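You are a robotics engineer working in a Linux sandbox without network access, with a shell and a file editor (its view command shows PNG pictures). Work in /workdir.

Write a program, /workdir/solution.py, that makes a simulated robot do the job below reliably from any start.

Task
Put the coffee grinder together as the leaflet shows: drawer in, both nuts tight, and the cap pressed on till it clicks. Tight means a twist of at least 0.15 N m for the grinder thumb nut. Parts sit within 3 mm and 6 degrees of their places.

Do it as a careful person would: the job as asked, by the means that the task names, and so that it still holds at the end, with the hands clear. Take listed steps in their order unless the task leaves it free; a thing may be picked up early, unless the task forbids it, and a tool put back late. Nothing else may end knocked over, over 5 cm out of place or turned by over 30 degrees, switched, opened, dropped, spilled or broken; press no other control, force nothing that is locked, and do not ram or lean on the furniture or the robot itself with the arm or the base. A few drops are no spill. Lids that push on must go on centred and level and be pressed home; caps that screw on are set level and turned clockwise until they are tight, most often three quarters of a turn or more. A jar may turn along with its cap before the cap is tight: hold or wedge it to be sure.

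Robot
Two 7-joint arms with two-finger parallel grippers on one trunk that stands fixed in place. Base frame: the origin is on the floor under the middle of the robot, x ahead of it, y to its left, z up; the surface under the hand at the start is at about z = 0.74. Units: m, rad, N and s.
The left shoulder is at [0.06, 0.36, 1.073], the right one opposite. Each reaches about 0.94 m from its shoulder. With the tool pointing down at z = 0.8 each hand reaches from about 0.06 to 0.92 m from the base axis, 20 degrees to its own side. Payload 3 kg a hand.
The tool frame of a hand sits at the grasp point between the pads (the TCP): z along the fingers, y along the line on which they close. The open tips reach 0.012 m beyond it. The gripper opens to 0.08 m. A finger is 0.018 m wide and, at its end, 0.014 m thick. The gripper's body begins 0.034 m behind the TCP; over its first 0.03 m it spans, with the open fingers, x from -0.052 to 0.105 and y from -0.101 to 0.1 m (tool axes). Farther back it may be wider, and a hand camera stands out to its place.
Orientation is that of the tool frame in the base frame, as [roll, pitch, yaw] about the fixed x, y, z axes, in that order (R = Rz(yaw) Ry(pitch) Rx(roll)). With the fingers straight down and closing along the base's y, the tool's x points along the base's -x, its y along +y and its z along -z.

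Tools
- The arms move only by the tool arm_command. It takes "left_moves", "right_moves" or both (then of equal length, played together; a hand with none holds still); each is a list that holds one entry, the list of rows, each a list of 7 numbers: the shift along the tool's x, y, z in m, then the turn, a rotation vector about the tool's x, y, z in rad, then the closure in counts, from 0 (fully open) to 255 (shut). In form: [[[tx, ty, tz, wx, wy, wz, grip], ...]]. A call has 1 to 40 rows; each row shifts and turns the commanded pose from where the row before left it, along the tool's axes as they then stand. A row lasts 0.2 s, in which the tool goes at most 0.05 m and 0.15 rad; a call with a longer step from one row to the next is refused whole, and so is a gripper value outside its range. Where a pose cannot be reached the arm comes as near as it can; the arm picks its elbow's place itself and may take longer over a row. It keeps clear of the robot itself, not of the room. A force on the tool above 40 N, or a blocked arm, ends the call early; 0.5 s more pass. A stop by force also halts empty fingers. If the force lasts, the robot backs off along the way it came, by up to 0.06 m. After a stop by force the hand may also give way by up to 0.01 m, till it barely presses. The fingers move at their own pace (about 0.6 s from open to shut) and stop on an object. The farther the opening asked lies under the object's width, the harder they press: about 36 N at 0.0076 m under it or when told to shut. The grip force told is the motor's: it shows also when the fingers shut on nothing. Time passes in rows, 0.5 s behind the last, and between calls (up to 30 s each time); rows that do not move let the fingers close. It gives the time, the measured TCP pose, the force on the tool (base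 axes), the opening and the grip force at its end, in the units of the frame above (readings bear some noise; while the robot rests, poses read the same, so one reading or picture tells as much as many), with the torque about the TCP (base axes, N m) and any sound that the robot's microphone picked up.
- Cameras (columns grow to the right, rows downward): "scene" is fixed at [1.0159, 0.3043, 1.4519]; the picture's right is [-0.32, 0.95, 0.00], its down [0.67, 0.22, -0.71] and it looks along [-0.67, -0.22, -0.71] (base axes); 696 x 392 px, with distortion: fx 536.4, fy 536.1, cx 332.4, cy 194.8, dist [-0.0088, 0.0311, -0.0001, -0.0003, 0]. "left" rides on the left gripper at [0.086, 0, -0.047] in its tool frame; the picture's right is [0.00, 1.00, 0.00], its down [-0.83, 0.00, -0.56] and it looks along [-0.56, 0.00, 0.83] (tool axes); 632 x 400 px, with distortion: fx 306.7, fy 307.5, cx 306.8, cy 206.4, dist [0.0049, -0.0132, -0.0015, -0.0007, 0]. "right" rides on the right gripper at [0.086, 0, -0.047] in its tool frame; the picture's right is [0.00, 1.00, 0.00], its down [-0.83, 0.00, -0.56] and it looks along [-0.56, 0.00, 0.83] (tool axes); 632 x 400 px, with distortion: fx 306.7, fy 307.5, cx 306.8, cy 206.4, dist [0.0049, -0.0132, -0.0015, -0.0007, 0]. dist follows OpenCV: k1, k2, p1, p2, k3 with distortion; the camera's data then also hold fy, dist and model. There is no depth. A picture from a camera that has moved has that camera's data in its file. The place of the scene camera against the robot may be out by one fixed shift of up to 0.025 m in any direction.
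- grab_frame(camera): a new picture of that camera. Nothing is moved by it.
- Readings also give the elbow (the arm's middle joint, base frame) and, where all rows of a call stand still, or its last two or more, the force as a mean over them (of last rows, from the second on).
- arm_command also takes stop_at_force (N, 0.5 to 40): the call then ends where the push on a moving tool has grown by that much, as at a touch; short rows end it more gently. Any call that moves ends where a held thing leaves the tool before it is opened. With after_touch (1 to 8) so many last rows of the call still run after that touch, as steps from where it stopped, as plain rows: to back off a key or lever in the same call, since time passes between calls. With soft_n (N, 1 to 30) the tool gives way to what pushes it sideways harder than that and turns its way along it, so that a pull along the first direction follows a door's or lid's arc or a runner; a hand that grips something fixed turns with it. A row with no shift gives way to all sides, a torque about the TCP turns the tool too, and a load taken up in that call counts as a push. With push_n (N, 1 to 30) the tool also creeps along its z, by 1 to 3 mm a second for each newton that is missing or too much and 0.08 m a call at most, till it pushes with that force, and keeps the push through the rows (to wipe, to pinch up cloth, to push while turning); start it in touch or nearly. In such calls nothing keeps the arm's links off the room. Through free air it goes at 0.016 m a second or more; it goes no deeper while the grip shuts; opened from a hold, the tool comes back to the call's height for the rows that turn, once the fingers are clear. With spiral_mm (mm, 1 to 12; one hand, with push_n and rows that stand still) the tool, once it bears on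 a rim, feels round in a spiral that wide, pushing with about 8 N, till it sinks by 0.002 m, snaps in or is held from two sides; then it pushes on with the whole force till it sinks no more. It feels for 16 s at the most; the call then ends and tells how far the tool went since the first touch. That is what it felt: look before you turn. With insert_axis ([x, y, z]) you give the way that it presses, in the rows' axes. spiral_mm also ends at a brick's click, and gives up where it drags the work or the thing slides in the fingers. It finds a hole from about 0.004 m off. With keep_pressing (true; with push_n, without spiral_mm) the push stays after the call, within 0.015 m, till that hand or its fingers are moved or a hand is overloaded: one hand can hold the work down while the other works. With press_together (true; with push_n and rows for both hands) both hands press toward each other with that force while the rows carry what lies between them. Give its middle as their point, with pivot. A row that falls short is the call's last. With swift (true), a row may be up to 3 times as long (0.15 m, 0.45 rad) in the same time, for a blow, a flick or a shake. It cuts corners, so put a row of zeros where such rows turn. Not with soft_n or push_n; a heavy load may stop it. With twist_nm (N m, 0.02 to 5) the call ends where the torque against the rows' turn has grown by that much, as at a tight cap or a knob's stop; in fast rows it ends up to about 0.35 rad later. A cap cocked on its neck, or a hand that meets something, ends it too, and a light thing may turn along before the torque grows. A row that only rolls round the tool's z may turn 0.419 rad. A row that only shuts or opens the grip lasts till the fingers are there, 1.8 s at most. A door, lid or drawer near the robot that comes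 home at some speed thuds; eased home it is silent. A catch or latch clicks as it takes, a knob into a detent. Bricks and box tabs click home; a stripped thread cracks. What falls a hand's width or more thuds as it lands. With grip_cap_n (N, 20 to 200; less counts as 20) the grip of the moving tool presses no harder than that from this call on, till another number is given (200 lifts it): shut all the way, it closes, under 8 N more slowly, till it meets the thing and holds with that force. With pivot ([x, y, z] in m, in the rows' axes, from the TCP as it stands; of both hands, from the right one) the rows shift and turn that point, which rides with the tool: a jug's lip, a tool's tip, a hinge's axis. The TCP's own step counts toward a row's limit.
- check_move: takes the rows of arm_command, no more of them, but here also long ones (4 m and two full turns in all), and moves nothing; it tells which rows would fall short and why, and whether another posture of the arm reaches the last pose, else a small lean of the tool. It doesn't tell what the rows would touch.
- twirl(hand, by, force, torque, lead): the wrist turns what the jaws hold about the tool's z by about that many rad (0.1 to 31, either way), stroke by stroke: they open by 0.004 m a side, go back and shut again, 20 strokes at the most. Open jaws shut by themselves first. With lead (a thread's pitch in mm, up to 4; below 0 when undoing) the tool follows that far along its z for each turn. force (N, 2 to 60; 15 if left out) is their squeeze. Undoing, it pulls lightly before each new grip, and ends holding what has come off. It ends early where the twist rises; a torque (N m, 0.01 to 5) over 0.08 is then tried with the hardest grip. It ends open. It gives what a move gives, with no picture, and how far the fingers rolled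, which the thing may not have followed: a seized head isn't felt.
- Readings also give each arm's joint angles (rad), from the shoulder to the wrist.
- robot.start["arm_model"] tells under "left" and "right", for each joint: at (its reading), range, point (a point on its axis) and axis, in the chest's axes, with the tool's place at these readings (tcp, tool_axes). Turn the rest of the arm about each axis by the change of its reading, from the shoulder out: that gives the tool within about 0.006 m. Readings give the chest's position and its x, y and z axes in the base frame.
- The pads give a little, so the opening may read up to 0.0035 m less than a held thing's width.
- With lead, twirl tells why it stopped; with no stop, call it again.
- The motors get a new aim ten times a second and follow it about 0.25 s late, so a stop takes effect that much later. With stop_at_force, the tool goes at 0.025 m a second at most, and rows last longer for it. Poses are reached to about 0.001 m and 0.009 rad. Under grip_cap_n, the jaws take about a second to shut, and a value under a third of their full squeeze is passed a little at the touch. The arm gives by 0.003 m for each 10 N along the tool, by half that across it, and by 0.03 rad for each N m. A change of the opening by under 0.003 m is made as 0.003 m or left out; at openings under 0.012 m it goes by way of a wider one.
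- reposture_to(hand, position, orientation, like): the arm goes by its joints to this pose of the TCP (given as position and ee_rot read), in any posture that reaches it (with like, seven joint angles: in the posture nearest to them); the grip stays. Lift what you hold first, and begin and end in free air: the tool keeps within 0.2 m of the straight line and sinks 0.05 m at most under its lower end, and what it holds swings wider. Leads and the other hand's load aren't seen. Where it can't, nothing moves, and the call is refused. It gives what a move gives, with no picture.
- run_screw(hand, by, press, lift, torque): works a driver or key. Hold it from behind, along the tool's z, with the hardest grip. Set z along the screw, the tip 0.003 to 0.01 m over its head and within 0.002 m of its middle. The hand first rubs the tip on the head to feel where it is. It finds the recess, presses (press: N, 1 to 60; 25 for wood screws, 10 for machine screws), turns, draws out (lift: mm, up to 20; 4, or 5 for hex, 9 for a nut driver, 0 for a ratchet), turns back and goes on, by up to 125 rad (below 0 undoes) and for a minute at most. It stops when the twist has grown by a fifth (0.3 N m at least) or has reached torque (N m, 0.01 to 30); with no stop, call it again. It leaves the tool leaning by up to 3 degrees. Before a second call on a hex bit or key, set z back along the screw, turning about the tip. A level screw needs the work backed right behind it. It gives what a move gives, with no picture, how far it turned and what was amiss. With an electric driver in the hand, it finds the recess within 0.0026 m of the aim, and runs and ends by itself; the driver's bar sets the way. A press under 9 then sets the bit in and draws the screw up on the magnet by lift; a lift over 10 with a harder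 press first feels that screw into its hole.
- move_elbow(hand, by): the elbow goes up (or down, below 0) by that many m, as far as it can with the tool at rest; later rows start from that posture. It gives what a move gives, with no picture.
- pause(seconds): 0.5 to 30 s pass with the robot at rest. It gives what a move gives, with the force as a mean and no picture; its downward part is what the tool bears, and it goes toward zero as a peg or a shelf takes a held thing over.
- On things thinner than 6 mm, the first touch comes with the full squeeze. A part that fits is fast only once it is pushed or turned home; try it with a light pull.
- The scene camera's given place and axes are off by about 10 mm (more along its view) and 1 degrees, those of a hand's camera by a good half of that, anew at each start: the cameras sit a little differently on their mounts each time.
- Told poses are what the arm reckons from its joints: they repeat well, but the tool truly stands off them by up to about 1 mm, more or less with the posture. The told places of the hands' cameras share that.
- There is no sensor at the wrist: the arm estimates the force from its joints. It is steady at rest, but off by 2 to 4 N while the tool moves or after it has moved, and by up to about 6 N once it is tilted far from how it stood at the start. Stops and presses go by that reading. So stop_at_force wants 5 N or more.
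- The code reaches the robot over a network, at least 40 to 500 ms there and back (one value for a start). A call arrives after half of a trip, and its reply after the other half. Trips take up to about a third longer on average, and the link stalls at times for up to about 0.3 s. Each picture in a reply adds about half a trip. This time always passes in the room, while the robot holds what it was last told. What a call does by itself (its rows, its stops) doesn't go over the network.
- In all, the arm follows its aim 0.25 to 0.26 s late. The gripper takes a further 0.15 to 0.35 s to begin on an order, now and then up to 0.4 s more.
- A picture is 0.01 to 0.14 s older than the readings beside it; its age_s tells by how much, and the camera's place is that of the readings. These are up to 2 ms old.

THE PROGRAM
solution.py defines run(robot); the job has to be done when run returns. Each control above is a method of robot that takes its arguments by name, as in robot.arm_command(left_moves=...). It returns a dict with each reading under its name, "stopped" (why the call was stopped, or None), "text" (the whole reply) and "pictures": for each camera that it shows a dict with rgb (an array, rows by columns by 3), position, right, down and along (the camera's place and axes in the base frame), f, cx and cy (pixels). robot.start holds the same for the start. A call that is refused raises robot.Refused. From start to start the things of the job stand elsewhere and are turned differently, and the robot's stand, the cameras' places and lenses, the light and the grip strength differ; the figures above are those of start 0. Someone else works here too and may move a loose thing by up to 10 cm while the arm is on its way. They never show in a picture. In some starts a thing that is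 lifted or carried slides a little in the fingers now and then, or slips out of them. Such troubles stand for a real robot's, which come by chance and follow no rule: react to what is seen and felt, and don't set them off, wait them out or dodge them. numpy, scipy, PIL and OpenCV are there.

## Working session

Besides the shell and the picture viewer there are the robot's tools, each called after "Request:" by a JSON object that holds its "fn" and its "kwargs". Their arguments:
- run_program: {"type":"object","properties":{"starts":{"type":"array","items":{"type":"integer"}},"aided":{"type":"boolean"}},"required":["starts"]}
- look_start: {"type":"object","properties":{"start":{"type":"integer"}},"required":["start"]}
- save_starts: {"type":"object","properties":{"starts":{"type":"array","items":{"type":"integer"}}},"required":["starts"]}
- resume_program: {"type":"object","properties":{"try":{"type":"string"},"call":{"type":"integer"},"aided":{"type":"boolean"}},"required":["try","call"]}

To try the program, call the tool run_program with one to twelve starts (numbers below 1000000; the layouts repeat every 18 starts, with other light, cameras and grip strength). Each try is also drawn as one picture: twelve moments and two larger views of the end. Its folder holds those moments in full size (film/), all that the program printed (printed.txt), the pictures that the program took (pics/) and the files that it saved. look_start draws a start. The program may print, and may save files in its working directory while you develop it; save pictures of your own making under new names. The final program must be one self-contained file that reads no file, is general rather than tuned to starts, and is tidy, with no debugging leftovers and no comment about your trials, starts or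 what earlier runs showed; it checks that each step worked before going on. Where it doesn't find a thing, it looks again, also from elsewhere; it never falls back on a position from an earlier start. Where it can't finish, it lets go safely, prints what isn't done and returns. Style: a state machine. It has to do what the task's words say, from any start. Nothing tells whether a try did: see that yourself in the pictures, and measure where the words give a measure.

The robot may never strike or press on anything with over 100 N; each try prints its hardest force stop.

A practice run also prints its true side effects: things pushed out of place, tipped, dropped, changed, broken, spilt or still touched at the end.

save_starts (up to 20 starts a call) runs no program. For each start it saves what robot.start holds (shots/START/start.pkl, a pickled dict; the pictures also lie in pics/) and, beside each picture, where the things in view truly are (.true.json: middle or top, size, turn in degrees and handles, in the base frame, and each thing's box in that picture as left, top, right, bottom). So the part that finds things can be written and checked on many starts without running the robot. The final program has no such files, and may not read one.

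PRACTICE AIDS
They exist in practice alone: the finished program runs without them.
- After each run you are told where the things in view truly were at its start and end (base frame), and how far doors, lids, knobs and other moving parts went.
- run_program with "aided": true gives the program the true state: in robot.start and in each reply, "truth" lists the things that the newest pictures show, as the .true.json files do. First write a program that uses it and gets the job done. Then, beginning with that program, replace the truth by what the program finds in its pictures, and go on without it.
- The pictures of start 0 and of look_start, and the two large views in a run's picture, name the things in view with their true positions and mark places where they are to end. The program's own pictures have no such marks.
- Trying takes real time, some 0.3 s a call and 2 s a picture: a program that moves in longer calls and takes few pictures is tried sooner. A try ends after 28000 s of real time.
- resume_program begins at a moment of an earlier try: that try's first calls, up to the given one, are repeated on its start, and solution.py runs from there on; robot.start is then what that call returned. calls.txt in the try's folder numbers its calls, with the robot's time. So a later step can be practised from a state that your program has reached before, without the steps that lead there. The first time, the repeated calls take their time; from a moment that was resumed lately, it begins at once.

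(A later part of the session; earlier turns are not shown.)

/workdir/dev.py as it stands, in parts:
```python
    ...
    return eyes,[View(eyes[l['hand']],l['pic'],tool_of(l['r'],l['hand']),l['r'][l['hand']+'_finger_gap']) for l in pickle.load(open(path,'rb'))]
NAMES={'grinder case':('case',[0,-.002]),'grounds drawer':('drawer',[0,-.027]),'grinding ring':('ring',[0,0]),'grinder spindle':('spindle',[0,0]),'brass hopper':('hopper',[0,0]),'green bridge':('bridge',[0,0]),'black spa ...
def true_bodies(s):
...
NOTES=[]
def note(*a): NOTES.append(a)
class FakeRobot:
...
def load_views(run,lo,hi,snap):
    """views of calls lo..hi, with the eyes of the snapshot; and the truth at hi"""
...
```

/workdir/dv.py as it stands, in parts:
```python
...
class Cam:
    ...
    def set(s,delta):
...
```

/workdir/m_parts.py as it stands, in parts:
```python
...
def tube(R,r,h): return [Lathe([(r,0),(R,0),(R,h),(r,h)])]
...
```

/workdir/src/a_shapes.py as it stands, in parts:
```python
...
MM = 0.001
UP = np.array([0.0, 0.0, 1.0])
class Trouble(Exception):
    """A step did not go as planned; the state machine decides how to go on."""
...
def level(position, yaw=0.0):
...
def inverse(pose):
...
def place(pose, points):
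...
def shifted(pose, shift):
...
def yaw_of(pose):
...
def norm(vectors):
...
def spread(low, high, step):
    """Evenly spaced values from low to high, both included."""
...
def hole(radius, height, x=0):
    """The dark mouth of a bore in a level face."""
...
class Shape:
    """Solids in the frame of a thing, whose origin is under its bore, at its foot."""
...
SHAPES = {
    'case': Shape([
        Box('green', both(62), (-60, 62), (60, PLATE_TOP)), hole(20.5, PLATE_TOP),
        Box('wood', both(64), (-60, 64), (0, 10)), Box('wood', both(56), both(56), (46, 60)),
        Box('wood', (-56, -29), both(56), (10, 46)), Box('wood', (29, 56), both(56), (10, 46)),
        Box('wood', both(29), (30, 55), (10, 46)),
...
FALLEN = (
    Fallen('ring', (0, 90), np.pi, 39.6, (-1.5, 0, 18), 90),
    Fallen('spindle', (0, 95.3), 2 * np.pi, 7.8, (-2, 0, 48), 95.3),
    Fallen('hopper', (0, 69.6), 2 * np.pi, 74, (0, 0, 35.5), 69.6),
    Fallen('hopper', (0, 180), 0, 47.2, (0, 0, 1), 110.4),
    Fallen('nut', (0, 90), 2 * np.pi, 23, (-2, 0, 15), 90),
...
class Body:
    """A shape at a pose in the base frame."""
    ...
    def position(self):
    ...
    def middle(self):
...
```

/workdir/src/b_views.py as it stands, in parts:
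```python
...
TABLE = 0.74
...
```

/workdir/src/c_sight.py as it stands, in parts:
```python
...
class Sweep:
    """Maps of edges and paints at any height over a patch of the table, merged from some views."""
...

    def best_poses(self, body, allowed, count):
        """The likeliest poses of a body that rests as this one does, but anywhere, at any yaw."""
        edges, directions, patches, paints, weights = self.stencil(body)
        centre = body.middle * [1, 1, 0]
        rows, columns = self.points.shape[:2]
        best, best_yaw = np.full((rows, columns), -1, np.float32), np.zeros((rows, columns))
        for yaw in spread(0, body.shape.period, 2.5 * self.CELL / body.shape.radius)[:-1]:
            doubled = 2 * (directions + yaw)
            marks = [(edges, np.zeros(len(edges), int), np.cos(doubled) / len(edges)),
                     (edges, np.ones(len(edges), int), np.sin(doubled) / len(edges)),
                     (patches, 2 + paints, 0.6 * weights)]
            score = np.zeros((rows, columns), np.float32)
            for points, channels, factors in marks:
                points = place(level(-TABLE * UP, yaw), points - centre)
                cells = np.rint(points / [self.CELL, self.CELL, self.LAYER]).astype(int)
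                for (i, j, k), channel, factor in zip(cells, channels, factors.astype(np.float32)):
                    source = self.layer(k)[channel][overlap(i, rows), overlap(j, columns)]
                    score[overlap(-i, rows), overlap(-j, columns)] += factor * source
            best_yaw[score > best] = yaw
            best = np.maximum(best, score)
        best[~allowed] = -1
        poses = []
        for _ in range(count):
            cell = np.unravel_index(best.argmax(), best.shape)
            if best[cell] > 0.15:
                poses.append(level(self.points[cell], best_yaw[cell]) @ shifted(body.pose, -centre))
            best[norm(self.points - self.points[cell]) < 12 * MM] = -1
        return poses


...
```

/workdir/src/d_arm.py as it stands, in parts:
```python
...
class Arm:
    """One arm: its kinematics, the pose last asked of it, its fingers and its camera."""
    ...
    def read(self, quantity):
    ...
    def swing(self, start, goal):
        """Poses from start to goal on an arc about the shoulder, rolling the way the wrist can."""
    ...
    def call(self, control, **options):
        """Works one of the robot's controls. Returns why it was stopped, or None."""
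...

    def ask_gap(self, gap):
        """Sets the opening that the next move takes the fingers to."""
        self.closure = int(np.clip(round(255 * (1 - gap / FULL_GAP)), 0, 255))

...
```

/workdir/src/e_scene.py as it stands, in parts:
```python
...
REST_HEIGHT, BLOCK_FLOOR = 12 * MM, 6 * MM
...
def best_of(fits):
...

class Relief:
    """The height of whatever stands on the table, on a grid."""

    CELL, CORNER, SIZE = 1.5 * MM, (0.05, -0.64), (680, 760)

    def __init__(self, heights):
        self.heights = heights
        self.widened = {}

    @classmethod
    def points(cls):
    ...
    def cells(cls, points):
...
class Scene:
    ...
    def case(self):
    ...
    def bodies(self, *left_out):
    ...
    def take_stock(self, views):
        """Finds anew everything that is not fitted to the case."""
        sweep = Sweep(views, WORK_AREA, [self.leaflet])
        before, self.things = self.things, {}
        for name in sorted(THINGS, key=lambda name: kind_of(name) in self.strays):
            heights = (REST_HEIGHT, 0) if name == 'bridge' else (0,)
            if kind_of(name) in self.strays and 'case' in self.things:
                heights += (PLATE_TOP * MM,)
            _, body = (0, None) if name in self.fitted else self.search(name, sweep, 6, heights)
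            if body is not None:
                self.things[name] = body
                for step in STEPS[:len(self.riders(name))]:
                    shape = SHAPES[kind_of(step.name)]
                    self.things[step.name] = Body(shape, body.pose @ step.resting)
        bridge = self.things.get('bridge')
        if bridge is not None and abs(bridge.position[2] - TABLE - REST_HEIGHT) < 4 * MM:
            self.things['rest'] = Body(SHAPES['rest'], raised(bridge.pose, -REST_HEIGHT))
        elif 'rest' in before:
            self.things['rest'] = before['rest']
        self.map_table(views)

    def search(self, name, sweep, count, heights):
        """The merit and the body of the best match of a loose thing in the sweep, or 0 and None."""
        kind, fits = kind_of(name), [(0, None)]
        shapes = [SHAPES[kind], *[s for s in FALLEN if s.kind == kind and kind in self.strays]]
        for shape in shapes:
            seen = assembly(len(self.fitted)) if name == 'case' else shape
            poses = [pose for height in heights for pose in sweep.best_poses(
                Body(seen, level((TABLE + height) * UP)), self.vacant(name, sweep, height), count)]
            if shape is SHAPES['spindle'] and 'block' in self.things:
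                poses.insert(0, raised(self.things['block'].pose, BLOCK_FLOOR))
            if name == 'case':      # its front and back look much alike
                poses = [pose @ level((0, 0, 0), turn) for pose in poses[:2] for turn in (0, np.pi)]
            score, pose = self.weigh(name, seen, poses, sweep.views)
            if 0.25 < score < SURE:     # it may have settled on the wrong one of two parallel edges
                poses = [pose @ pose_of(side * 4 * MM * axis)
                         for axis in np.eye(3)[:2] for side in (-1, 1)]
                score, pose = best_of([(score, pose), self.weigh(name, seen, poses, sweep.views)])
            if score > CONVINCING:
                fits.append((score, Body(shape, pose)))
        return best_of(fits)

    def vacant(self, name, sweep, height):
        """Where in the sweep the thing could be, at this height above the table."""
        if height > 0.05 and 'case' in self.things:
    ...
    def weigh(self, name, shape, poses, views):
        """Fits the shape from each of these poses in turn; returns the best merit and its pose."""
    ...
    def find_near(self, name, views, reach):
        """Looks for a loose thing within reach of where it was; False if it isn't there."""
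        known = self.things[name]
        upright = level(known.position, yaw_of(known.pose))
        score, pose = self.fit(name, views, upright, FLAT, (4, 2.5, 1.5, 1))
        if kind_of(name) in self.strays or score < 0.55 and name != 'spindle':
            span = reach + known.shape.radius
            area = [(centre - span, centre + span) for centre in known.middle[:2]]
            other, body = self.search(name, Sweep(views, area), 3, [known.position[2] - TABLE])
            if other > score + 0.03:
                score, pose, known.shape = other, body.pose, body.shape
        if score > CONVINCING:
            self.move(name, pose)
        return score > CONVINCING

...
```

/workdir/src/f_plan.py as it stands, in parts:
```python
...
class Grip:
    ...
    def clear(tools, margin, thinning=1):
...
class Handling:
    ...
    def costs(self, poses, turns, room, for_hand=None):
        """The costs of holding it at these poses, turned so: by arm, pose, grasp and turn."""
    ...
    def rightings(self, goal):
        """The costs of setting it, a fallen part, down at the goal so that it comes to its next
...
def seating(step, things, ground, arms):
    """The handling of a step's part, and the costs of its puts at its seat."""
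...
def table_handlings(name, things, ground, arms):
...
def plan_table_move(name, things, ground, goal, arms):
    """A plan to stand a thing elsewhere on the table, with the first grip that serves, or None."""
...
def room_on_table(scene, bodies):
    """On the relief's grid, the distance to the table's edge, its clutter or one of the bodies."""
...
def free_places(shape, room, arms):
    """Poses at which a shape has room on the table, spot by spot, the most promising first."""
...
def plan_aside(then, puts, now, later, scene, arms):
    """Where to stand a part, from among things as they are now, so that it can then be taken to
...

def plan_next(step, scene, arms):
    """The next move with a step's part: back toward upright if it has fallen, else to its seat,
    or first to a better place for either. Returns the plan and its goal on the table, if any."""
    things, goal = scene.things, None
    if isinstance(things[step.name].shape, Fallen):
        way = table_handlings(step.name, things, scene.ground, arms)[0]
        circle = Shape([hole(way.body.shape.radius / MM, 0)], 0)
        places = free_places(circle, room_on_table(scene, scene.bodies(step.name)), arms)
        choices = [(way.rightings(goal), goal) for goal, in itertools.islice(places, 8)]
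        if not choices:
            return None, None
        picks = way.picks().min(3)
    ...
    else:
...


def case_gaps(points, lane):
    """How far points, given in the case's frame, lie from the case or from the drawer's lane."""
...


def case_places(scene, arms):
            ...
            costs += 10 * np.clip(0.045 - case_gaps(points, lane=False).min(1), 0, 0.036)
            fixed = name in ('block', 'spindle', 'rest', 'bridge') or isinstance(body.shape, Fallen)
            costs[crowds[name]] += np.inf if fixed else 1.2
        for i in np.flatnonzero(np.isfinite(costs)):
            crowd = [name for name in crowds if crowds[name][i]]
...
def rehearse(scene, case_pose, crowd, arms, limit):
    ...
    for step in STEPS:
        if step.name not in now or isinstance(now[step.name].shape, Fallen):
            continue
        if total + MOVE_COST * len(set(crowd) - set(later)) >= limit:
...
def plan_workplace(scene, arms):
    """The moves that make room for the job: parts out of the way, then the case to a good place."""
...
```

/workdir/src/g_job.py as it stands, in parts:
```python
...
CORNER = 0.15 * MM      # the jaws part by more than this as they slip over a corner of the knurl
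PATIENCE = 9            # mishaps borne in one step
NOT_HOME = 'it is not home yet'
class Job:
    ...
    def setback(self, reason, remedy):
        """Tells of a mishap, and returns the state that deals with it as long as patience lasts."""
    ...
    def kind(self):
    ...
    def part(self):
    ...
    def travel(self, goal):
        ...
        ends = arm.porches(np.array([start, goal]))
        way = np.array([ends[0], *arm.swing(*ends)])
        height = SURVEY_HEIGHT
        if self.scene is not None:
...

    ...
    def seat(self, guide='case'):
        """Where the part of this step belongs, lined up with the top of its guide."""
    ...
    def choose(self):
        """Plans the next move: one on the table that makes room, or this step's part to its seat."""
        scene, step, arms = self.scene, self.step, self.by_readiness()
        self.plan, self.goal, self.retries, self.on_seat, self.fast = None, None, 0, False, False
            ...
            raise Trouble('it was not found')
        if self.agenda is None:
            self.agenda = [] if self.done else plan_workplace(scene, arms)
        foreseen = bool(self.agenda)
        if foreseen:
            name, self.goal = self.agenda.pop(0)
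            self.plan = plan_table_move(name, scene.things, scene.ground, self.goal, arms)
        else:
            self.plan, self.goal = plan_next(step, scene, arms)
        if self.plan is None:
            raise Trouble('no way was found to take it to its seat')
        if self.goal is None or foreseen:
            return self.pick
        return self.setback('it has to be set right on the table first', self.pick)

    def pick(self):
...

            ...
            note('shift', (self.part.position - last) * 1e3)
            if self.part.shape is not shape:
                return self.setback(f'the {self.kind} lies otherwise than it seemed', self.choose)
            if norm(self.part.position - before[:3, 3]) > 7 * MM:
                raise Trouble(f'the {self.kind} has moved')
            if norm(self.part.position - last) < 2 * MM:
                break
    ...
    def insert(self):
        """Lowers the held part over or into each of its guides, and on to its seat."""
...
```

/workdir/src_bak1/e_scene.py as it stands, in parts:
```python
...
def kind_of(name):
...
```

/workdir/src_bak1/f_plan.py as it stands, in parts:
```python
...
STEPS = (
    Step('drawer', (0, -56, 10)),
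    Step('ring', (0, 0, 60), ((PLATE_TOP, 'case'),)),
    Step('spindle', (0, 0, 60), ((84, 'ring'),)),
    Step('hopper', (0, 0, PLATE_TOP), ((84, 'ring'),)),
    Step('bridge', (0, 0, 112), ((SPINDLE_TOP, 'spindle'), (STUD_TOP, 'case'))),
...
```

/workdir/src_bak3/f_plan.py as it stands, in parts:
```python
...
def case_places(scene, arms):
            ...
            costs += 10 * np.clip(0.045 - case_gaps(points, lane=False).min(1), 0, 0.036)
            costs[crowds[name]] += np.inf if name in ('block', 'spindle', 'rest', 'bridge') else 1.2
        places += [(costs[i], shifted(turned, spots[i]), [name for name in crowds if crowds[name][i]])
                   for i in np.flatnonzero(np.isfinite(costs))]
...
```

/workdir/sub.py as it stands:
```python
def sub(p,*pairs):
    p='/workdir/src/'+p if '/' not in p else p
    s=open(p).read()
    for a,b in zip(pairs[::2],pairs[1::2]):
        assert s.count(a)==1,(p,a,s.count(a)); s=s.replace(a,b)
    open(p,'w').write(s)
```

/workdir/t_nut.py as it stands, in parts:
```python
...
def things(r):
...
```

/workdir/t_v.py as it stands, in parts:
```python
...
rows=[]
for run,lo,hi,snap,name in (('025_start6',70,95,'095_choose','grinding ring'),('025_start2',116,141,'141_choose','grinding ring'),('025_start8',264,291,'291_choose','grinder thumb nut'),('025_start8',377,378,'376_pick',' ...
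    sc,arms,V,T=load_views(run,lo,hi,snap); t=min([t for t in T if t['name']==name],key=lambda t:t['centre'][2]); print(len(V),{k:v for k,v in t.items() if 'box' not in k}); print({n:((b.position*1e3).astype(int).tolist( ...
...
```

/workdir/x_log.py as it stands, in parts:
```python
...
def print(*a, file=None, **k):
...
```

View /workdir/v/a.png

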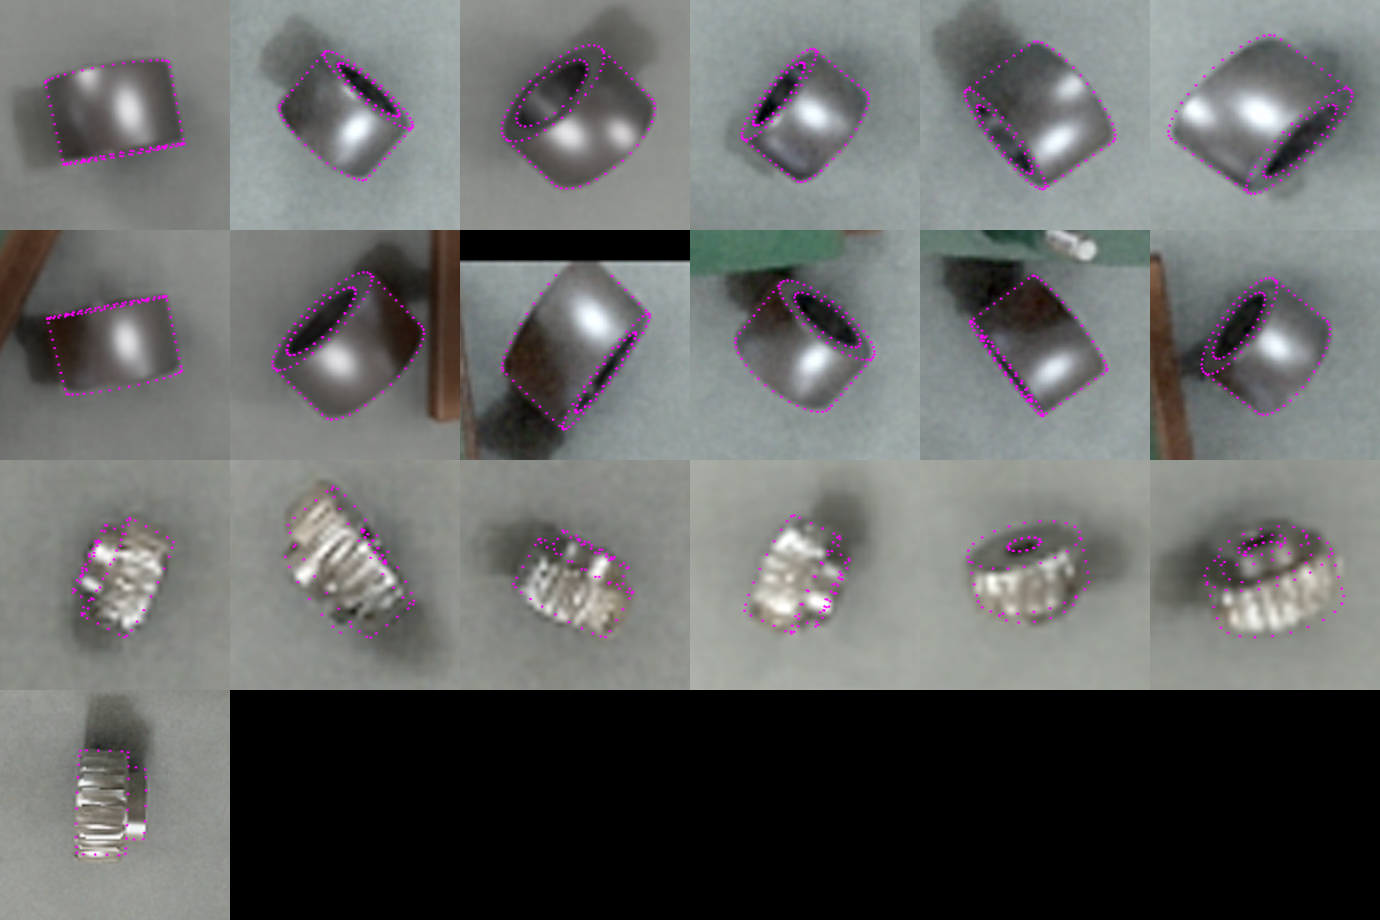

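```bash
cd /workdir; python3 - <<'E'
from sub import sub
sub('c_sight.py','''    def best_poses(self, body, allowed, count):
        """The likeliest poses of a body that rests as this one does, but anywhere, at any yaw."""
''','''    def best_poses(self, body, allowed, count, sectors=1):
        """The likeliest poses of a body that rests as this one does, but anywhere, at any yaw: at
        each of so many spots, the best one in each sector of yaws."""
''','''        best, best_yaw = np.full((rows, columns), -1, np.float32), np.zeros((rows, columns))
        for yaw in spread(0, body.shape.period, 2.5 * self.CELL / body.shape.radius)[:-1]:
''','''        best, best_yaw = np.full((2, sectors, rows, columns), -1, np.float32)
        yaws = spread(0, body.shape.period, 2.5 * self.CELL / body.shape.radius)[:-1]
        for yaw, sector in zip(yaws, np.arange(len(yaws)) * sectors // len(yaws)):
''','''            best_yaw[score > best] = yaw
            best = np.maximum(best, score)
        best[~allowed] = -1
        poses = []
        for _ in range(count):
            cell = np.unravel_index(best.argmax(), best.shape)
            if best[cell] > 0.15:
                poses.append(level(self.points[cell], best_yaw[cell]) @ shifted(body.pose, -centre))
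            best[norm(self.points - self.points[cell]) < 12 * MM] = -1
        return poses
''','''            best_yaw[sector, score > best[sector]] = yaw
            best[sector] = np.maximum(best[sector], score)
        best[:, ~allowed] = -1
        poses = []
        for _ in range(count):
            cell = np.unravel_index(best.argmax(), best.shape)
            spot = norm(self.points - self.points[cell[1:]]) < 12 * MM
            for scores, turns in zip(best[:, spot], best_yaw[:, spot]):
                if scores.max() > 0.15:
                    poses.append(level(self.points[spot][scores.argmax()], turns[scores.argmax()])
                                 @ shifted(body.pose, -centre))
            best[:, spot] = -1
        return poses
''')
sub('e_scene.py','''            _, body = (0, None) if name in self.fitted else self.search(name, sweep, 6, heights)
            if body is not None:
''','''            last, score, body = before.get(name), 0, None
            if name in self.fitted:
                continue
            if last is not None and kind_of(name) in self.strays:
                near = Sweep(views, area_round(last, 0.17), [self.leaflet])
                score, body = self.search(name, near, 4, heights, last)
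            if score < 0.5:
                _, body = best_of([(score + 0.1 * bool(body), body),
                                   self.search(name, sweep, 6, heights, last)])
            if body is not None:
''','''    def search(self, name, sweep, count, heights):
        """The merit and the body of the best match of a loose thing in the sweep, or 0 and None."""
''','''    def search(self, name, sweep, count, heights, last=None):
        """The merit and the body of the best match of a loose thing in the sweep, or 0 and None.
        last is the body as it was last known."""
''','''            poses = [pose for height in heights for pose in sweep.best_poses(
                Body(seen, level((TABLE + height) * UP)), self.vacant(name, sweep, height), count)]
''','''            sectors = 1 + int(shape.period / 0.55) if isinstance(shape, Fallen) else 1
            poses = [pose for height in heights for pose in sweep.best_poses(
                Body(seen, level((TABLE + height) * UP)), self.vacant(name, sweep, height),
                1 if height > 0.05 else count, sectors)]
''','''            score, pose = self.weigh(name, seen, poses, sweep.views)
            if 0.25''','''            if last is not None and last.shape is shape and last.position[2] < TABLE + 0.015:
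                poses.insert(0, level(last.position, yaw_of(last.pose)))
            score, pose = self.weigh(name, seen, poses, sweep.views)
            if 0.25''','''                fits.append((score, Body(shape, pose)))
        return best_of(fits)
''','''                fits.append((score, Body(shape, pose)))
            if score > 0.78:
                break
        return best_of(fits)
''','''            span = reach + known.shape.radius
            area = [(centre - span, centre + span) for centre in known.middle[:2]]
            other, body = self.search(name, Sweep(views, area), 3, [known.position[2] - TABLE])
''','''            sweep = Sweep(views, area_round(known, reach))
            other, body = self.search(name, sweep, 3, [known.position[2] - TABLE])
''','''class Relief:
''','''def area_round(body, reach):
    span = reach + body.shape.radius
    return [(centre - span, centre + span) for centre in body.middle[:2]]


class Relief:
''')
E
sed -i 's/            last, score, body = before.get(name), 0, None\n//' src/e_scene.py
python3 - <<'E'
import sys; sys.path.insert(0,'/workdir')
from sub import sub
sub('e_scene.py','''            heights = (REST_HEIGHT, 0) if name == 'bridge' else (0,)
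''','''            if name in self.fitted:
                continue
            heights = (REST_HEIGHT, 0) if name == 'bridge' else (0,)
''','''            last, score, body = before.get(name), 0, None
            if name in self.fitted:
                continue
''','''            last, score, body = before.get(name), 0, None
''')
E
cat > t_v3.py <<'E'
from dev import *
cases=[('025_start6',70,95,'068_recover','ring'),('025_start6',316,341,'315_recover','ring'),('025_start6',342,368,'341_recover','ring'),('025_start2',116,141,'114_recover','ring'),('025_start8',264,291,'262_recover','nut 2'),('025_start8',292,319,'262_recover','nut 2'),('025_start8',320,346,'262_recover','nut 2'),('025_start8',379,404,'262_recover','nut 2')]
for run,lo,hi,snap,nm in cases[int(sys.argv[1])::2]:
    sc,arms,V,T=load_views(run,lo,hi,snap); sc.strays={kind_of(nm)}; name={'ring':'grinding ring','nut 2':'grinder thumb nut'}[nm]
    t=min([t for t in T if t['name']==name],key=lambda t:t['centre'][2])
    sc.things[nm]=Body(SHAPES[kind_of(nm)],level(np.array(t['centre'])+[.05,.03,.15])); NOTES.clear(); t0=time.time(); sc.take_stock(V); b=sc.things.get(nm)
    S=[(round(n[4],2),FALLEN.index(n[2].shape) if n[2].shape in FALLEN else 'u',int(norm(n[2].middle[:2]-t['centre'][:2])*1e3)) for n in NOTES if n[0]=='search' and n[1]==nm]
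    print(run,hi,b and (FALLEN.index(b.shape) if b.shape in FALLEN else 'u',(b.middle-t['centre'])*1e3,round(np.degrees(yaw_of(b.pose)))),len(S),sorted(S,key=lambda s:-s[0])[:6],round(time.time()-t0),'s',flush=True)
E
export OMP_NUM_THREADS=1; python3 - 0 < t_v3.py & python3 - 1 < t_v3.py; wait
```

```text
025_start6 95 (0, array([-0.11,  0.51, -0.53]), 139) 10 [(np.float64(0.71), 0, 0), (np.float64(0.32), 0, 2), (np.float64(0.27), 0, 2), (np.float64(0.25), 0, 2), (np.float64(0.24), 0, 0), (np.float64(0.23), 'u', 15)] 69 s
025_start6 341 (0, array([-0.08,  0.4 , -0.53]), 139) 43 [(np.float64(0.57), 0, 0), (np.float64(0.47), 0, 0), (np.float64(0.39), 0, 3), (np.float64(0.36), 0, 3), (np.float64(0.32), 0, 3), (np.float64(0.29), 0, 2)] 72 s
025_start6 368 (0, array([-0.03,  0.54, -0.53]), 139) 39 [(np.float64(0.57), 0, 0), (np.float64(0.42), 0, 2), (np.float64(0.34), 0, 4), (np.float64(0.33), 0, 2), (np.float64(0.33), 0, 4), (np.float64(0.31), 0, 4)] 80 s
025_start2 141 ('u', array([-1.24,  3.27, -5.98]), -5) 100 [(np.float64(0.43), 'u', 3), (np.float64(0.41), 'u', 3), (np.float64(0.41), 0, 446), (np.float64(0.4), 0, 443), (np.float64(0.39), 0, 440), (np.float64(0.38), 'u', 3)] 106 s
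025_start8 291 (4, array([ 2.16,  0.17, -0.8 ]), 27) 82 [(np.float64(0.51), 4, 2), (np.float64(0.49), 4, 3), (np.float64(0.49), 4, 4), (np.float64(0.49), 4, 4), (np.float64(0.48), 4, 3), (np.float64(0.48), 4, 4)] 100 s
025_start8 319 (4, array([ 1.5 ,  1.34, -0.8 ]), -21) 82 [(np.float64(0.6), 4, 2), (np.float64(0.51), 4, 3), (np.float64(0.5), 4, 2), (np.float64(0.48), 4, 5), (np.float64(0.48), 4, 2), (np.float64(0.46), 4, 6)] 96 s
025_start8 346 (4, array([ 1.42,  1.17, -0.8 ]), -21) 30 [(np.float64(0.63), 4, 1), (np.float64(0.53), 4, 4), (np.float64(0.53), 4, 5), (np.float64(0.5), 4, 3), (np.float64(0.49), 4, 5), (np.float64(0.48), 4, 3)] 84 s
025_start8 404 (4, array([ 1.44,  0.94, -0.8 ]), -20) 30 [(np.float64(0.63), 4, 1), (np.float64(0.54), 4, 2), (np.float64(0.52), 4, 2), (np.float64(0.5), 4, 4), (np.float64(0.5), 4, 5), (np.float64(0.49), 4, 3)] 85 s
```

```bash
cd /workdir; python3 - <<'E'
from sub import sub
s=open('src/f_plan.py').read()
a=s.index('def plan_next('); b=s.index('def case_gaps(')
s=s[:a]+'''def plan_onward(way, puts, goal, scene, arms):
    """The first move that brings a part on toward one of these puts: there at once, to a better
    place first, or that of a neighbour out of its way. Returns the plan and its goal on the table."""
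    things, ground = scene.things, scene.ground
    plan = way.plan(puts)
    if plan:
        return plan, goal
    name, aside = way.name, plan_aside(way, puts, things, things, scene, arms)
    berth = Body(Shape([tube(None, 90, 1, 2)], 0), way.body.pose)
    for step in () if aside else STEPS[len(scene.fitted):]:
        rest = {other: body for other, body in things.items() if other != step.name}
        if (step.name in things and way.name in rest
                and norm(things[step.name].middle - way.body.middle) < 0.13
                and any(np.isfinite(handling.picks().min())
                        for handling in table_handlings(way.name, rest, ground, arms))):
            name, later = step.name, {**things, 'berth': berth}
            aside = plan_aside(*seating(step, things, ground, arms), things, later, scene, arms)
            if aside:
                break
    if not aside:
        return None, None
    return plan_table_move(name, things, ground, aside[1], arms), aside[1]


def plan_righting(name, scene, arms):
    """The next move that brings a fallen part back toward upright, and its goal on the table."""
    way = table_handlings(name, scene.things, scene.ground, arms)[0]
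    circle = Shape([hole(way.body.shape.radius / MM, 0)], 0)
    places = free_places(circle, room_on_table(scene, scene.bodies(name)), arms)
    choices = [(way.rightings(goal), goal) for goal, in itertools.islice(places, 8)]
    if not choices:
        return None, None
    picks = way.picks().min(3)
    puts, goal = min(choices, key=lambda choice: (
        (picks + choice[0].min(3)).min(), np.isinf(choice[0].min(3)).sum()))
    return plan_onward(way, puts, goal, scene, arms)


'''+s[b:]
open('src/f_plan.py','w').write(s)
sub('f_plan.py','''            fixed = name in ('block', 'spindle', 'rest', 'bridge') or isinstance(body.shape, Fallen)
            costs[crowds[name]] += np.inf if fixed else 1.2
''','''            costs[crowds[name]] += np.inf if name in ('block', 'spindle', 'rest', 'bridge') else 1.2
''','''        if step.name not in now or isinstance(now[step.name].shape, Fallen):
''','''        if step.name not in now:
''')
sub('g_job.py','''        """Plans the next move: one on the table that makes room, or this step's part to its seat."""
''','''        """Plans the next move: a fallen part set upright, one on the table that makes room, or
        this step's part to its seat."""
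''','''        if self.agenda is None:
            self.agenda = [] if self.done else plan_workplace(scene, arms)
        foreseen = bool(self.agenda)
        if foreseen:
            name, self.goal = self.agenda.pop(0)
            self.plan = plan_table_move(name, scene.things, scene.ground, self.goal, arms)
        else:
            self.plan, self.goal = plan_next(step, scene, arms)
        if self.plan is None:
            raise Trouble('no way was found to take it to its seat')
        if self.goal is None or foreseen:
            return self.pick
        return self.setback('it has to be set right on the table first', self.pick)
''','''        fallen = [name for name, body in scene.things.items() if isinstance(body.shape, Fallen)]
        if self.agenda is None and not fallen:
            self.agenda = [] if self.done else plan_workplace(scene, arms)
        foreseen = bool(self.agenda) and not fallen
        if foreseen:
            name, self.goal = self.agenda.pop(0)
            self.plan = plan_table_move(name, scene.things, scene.ground, self.goal, arms)
        elif fallen:
            self.plan, self.goal = plan_righting(fallen[0], scene, arms)
        else:
            way, puts = seating(step, scene.things, scene.ground, arms)
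            self.plan, self.goal = plan_onward(way, puts, None, scene, arms)
        if self.plan is None:
            raise Trouble('no way was found to make the next move')
        if self.goal is None or foreseen:
            return self.pick
        return self.setback(f'the {self.kind} has to be set right on the table first', self.pick)
''','''            if self.part.shape is not shape:
                return self.setback(f'the {self.kind} lies otherwise than it seemed', self.choose)
            if norm(self.part.position - before[:3, 3]) > 7 * MM:
                raise Trouble(f'the {self.kind} has moved')
''','''            change = inverse(before) @ self.part.pose
            if (self.part.shape is not shape or norm(change[:3, 3]) > 7 * MM
                    or shape.period and abs(yaw_of(change)) > 0.15):
                self.agenda = None
                return self.setback(f'the {self.kind} lies otherwise than it did', self.choose)
''','''PATIENCE = 9 ''','''PATIENCE = 12''','''        way = np.array([ends[0], *arm.swing(*ends)])
''','''        if not np.allclose(ends[1], goal):
            next(other for other in self.arms if other is not arm).square_shoulder()
        way = np.array([ends[0], *arm.swing(*ends)])
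''')
sub('d_arm.py','''    def ask_gap(self, gap):
''','''    def square_shoulder(self):
        """Turns the shoulder to face ahead, which leaves the most room before it; the tool stays."""
        like = self.read('joint angles')
        like[[0, 2]] = 0, like[0] + like[2]
        with contextlib.suppress(Trouble):
            self.call('reposture_to', hand=self.name, position=self.read('position').tolist(),
                      orientation=self.read('ee_rot').tolist(), like=like.tolist())
        note('squared', self.read('joint angles'))
        self.aim = self.tool

    def ask_gap(self, gap):
''')
E
grep -n "PATIENCE =" src/g_job.py
cat > t_work.py <<'E'
from dev import *
for s in sys.argv[1:]:
    sc=pickle.load(open(f'v/scene{s}.pkl','rb'))
    for n,b in sc.things.items(): b.shape=SHAPES[kind_of(n)]
    sc.strays=set(); R=FakeRobot(int(s)); arms=[Arm(R,'left'),Arm(R,'right')]; NOTES.clear(); t=time.time()
    moves=plan_workplace(sc,arms); print(s,'%.1f'%min(x[3] for x in NOTES if x[0]=='place'),[n for n,g in moves],round(time.time()-t),flush=True)
    pickle.dump(moves,open(f'v/work{s}.pkl','wb'))
E
export OMP_NUM_THREADS=1; python3 - 0 1 2 3 4 5 6 7 8 < t_work.py > v/w1.txt & python3 - 9 10 11 12 13 14 15 16 17 < t_work.py > v/w2.txt; wait; cat v/w1.txt v/w2.txt
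```

```text
30:PATIENCE = 12           # mishaps borne in one step
0 21.2 ['case'] 4
1 31.0 ['cap', 'case'] 45
2 26.6 [] 26
3 35.6 ['drawer', 'cap', 'case'] 53
4 23.1 [] 10
5 23.1 ['case'] 5
6 40.8 ['ring', 'nut 2', 'case'] 74
7 26.2 ['case'] 18
8 30.5 ['case'] 32
9 29.7 ['nut 1', 'case'] 68
10 27.6 ['nut 1', 'case'] 23
11 26.9 ['cap', 'case'] 20
12 22.3 ['case'] 2
13 14.5 [] 2
14 22.1 ['case'] 7
15 24.0 ['case'] 27
16 19.6 [] 2
17 25.0 ['case'] 10
```

```bash
cd /workdir; cat > t_fall.py <<'E'
from dev import *
for s in sys.argv[1:]:
    R=FakeRobot(int(s)); arms=[Arm(R,'left'),Arm(R,'right')]; rng=np.random.default_rng(int(s)); o=[]
    for i in (0,1,2,4,5,6,7,9,int(rng.choice([0,4,6,9]))+100):
        f=FALLEN[i%100]; sc=pickle.load(open(f'v/scene{s}.pkl','rb'))
        for n,b in sc.things.items(): b.shape=SHAPES[kind_of(n)]
        for n,g in pickle.load(open(f'v/work{s}.pkl','rb')): sc.things[n].pose=g
        name='nut 1' if f.kind=='nut' else f.kind; step=[x for x in STEPS if x.name==name][0]
        for x in STEPS[:STEPS.index(step)]: sc.things[x.name].pose=sc.case.pose@x.pose; sc.fitted.append(x.name)
        room=room_on_table(sc,sc.bodies(name)); o0=sc.things[name].middle*[1,1,0]+TABLE*UP
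        while True:
            p=o0+(sc.case.position-o0)*(rng.uniform(0,.8) if rng.random()<.35 else 0)+np.r_[rng.normal(0,.03+.02*(f.radius>.04),2),0]; p[2]=TABLE; b=Body(f,level(p,rng.uniform(-3.14,3.14)))
            if room[Relief.cells(b.cloud)].min()>.002: break
        sc.things[name]=b; t=time.time(); seq=[]
        for k in range(4):
            plan,goal=plan_righting(name,sc,arms)
            if plan is None: seq.append('NONE[%d]'%(case_gaps(place(inverse(sc.case.pose),b.middle),False)*1e3)); pickle.dump((sc,name),open(f'v/none_{s}_{i}.pkl','wb')); break
            if plan.name==name and plan.put_turn[2,2]<.9: break
            seq.append('>' if plan.name==name else plan.name); sc.things[plan.name].pose=goal
        o.append('%s:'%f.kind[:3]+','.join(seq))
    print(s,*o,flush=True)
E
export OMP_NUM_THREADS=1; rm -f v/none_*; timeout 570 python3 - 0 1 2 3 4 5 6 < t_fall.py > v/w1.txt & timeout 570 python3 - 9 10 11 12 13 14 15 < t_fall.py > v/w2.txt; wait; cat v/w1.txt v/w2.txt
```

```text
0 rin: spi:> hop: nut: nut: spa:> cra: cap: cap:
1 rin: spi: hop: nut: nut: spa:NONE[152] cra:NONE[42] cap: nut:
2 rin: spi:hopper hop: nut:> nut: spa: cra:> cap: cap:
3 rin: spi: hop:> nut:> nut: spa:> cra:NONE[42] cap: cap:
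4 rin: spi:NONE[47] hop: nut:> nut: spa:> cra:> cap: spa:
5 rin: spi:NONE[33] hop: nut:> nut: spa: cra: cap:> spa:
6 rin: spi: hop: nut: nut: spa: cra: cap: nut:
9 rin: spi:NONE[14] hop:crank,> nut:> nut: spa:> cra: cap: nut:
10 rin: spi:NONE[139] hop: nut: nut: spa:> cra: cap: cap:
11 rin: spi:> hop: nut:> nut: spa: cra: cap:> rin:
12 rin: spi:NONE[24] hop: nut:> nut: spa: cra:> cap: spa:NONE[23]
13 rin: spi:NONE[192] hop: nut:> nut: spa:> cra: cap: cap:
14 rin: spi:NONE[234] hop: nut: nut: spa: cra: cap:NONE[14] rin:
15 rin: spi:NONE[63] hop: nut:> nut: spa: cra: cap:> cap:
```

```bash
cd /workdir; ls; wc -l src/*.py; cat build.py
```

```text
ba.py
build.py
delta0.npy
dev.py
dv.py
explore_lib.py
fin.py
lay.py
lg
m_case.py
m_parts.py
meas.py
mkdrop.py
mont.py
pfit.py
pics
runs
shots
solution.py
src
src_bak1
src_bak2
src_bak3
src_bak4
src_bak5
start0
sub.py
t_6.py
t_6b.py
t_6c.py
t_6d.py
t_6e.py
t_a.py
t_b.py
t_ba.py
t_br.py
t_col.py
t_det.py
t_dr.py
t_f.py
t_fall.py
t_flip.py
t_fs.py
t_mk.py
t_n.py
t_nm.py
t_nut.py
t_plan.py
t_prof.py
t_q.py
t_r.py
t_scene.py
t_sl.py
t_v.py
t_v2.py
t_v3.py
t_work.py
t_x.py
tab.py
v
x_cm.py
x_drop.py
x_exp.py
x_log.py
x_track.py
x_tw.py
   381 src/a_shapes.py
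   161 src/b_views.py
   283 src/c_sight.py
   198 src/d_arm.py
   252 src/e_scene.py
   450 src/f_plan.py
   654 src/g_job.py
  2379 total
import glob,sys,base64,re,os
src=''.join(open(f).read() for f in sorted(glob.glob('/workdir/src/[a-z]_*.py')))
args=sys.argv[1:]
if not args:
    src=re.sub(r'^ *note\(.*\)\n','',src,flags=re.M)
for f in args:
    if f.endswith('.pkl'): src+='\nimport base64\nRESUME=base64.b64decode(%r)\nRESUME_AT=%d\n'%(base64.b64encode(open(f,'rb').read()),int(os.path.basename(f)[:3]))
    else: src+='\n\n'+open(f).read()
compile(src,'solution.py','exec'); open('/workdir/solution.py','w').write(src); print(len(src.splitlines()),'lines')
```

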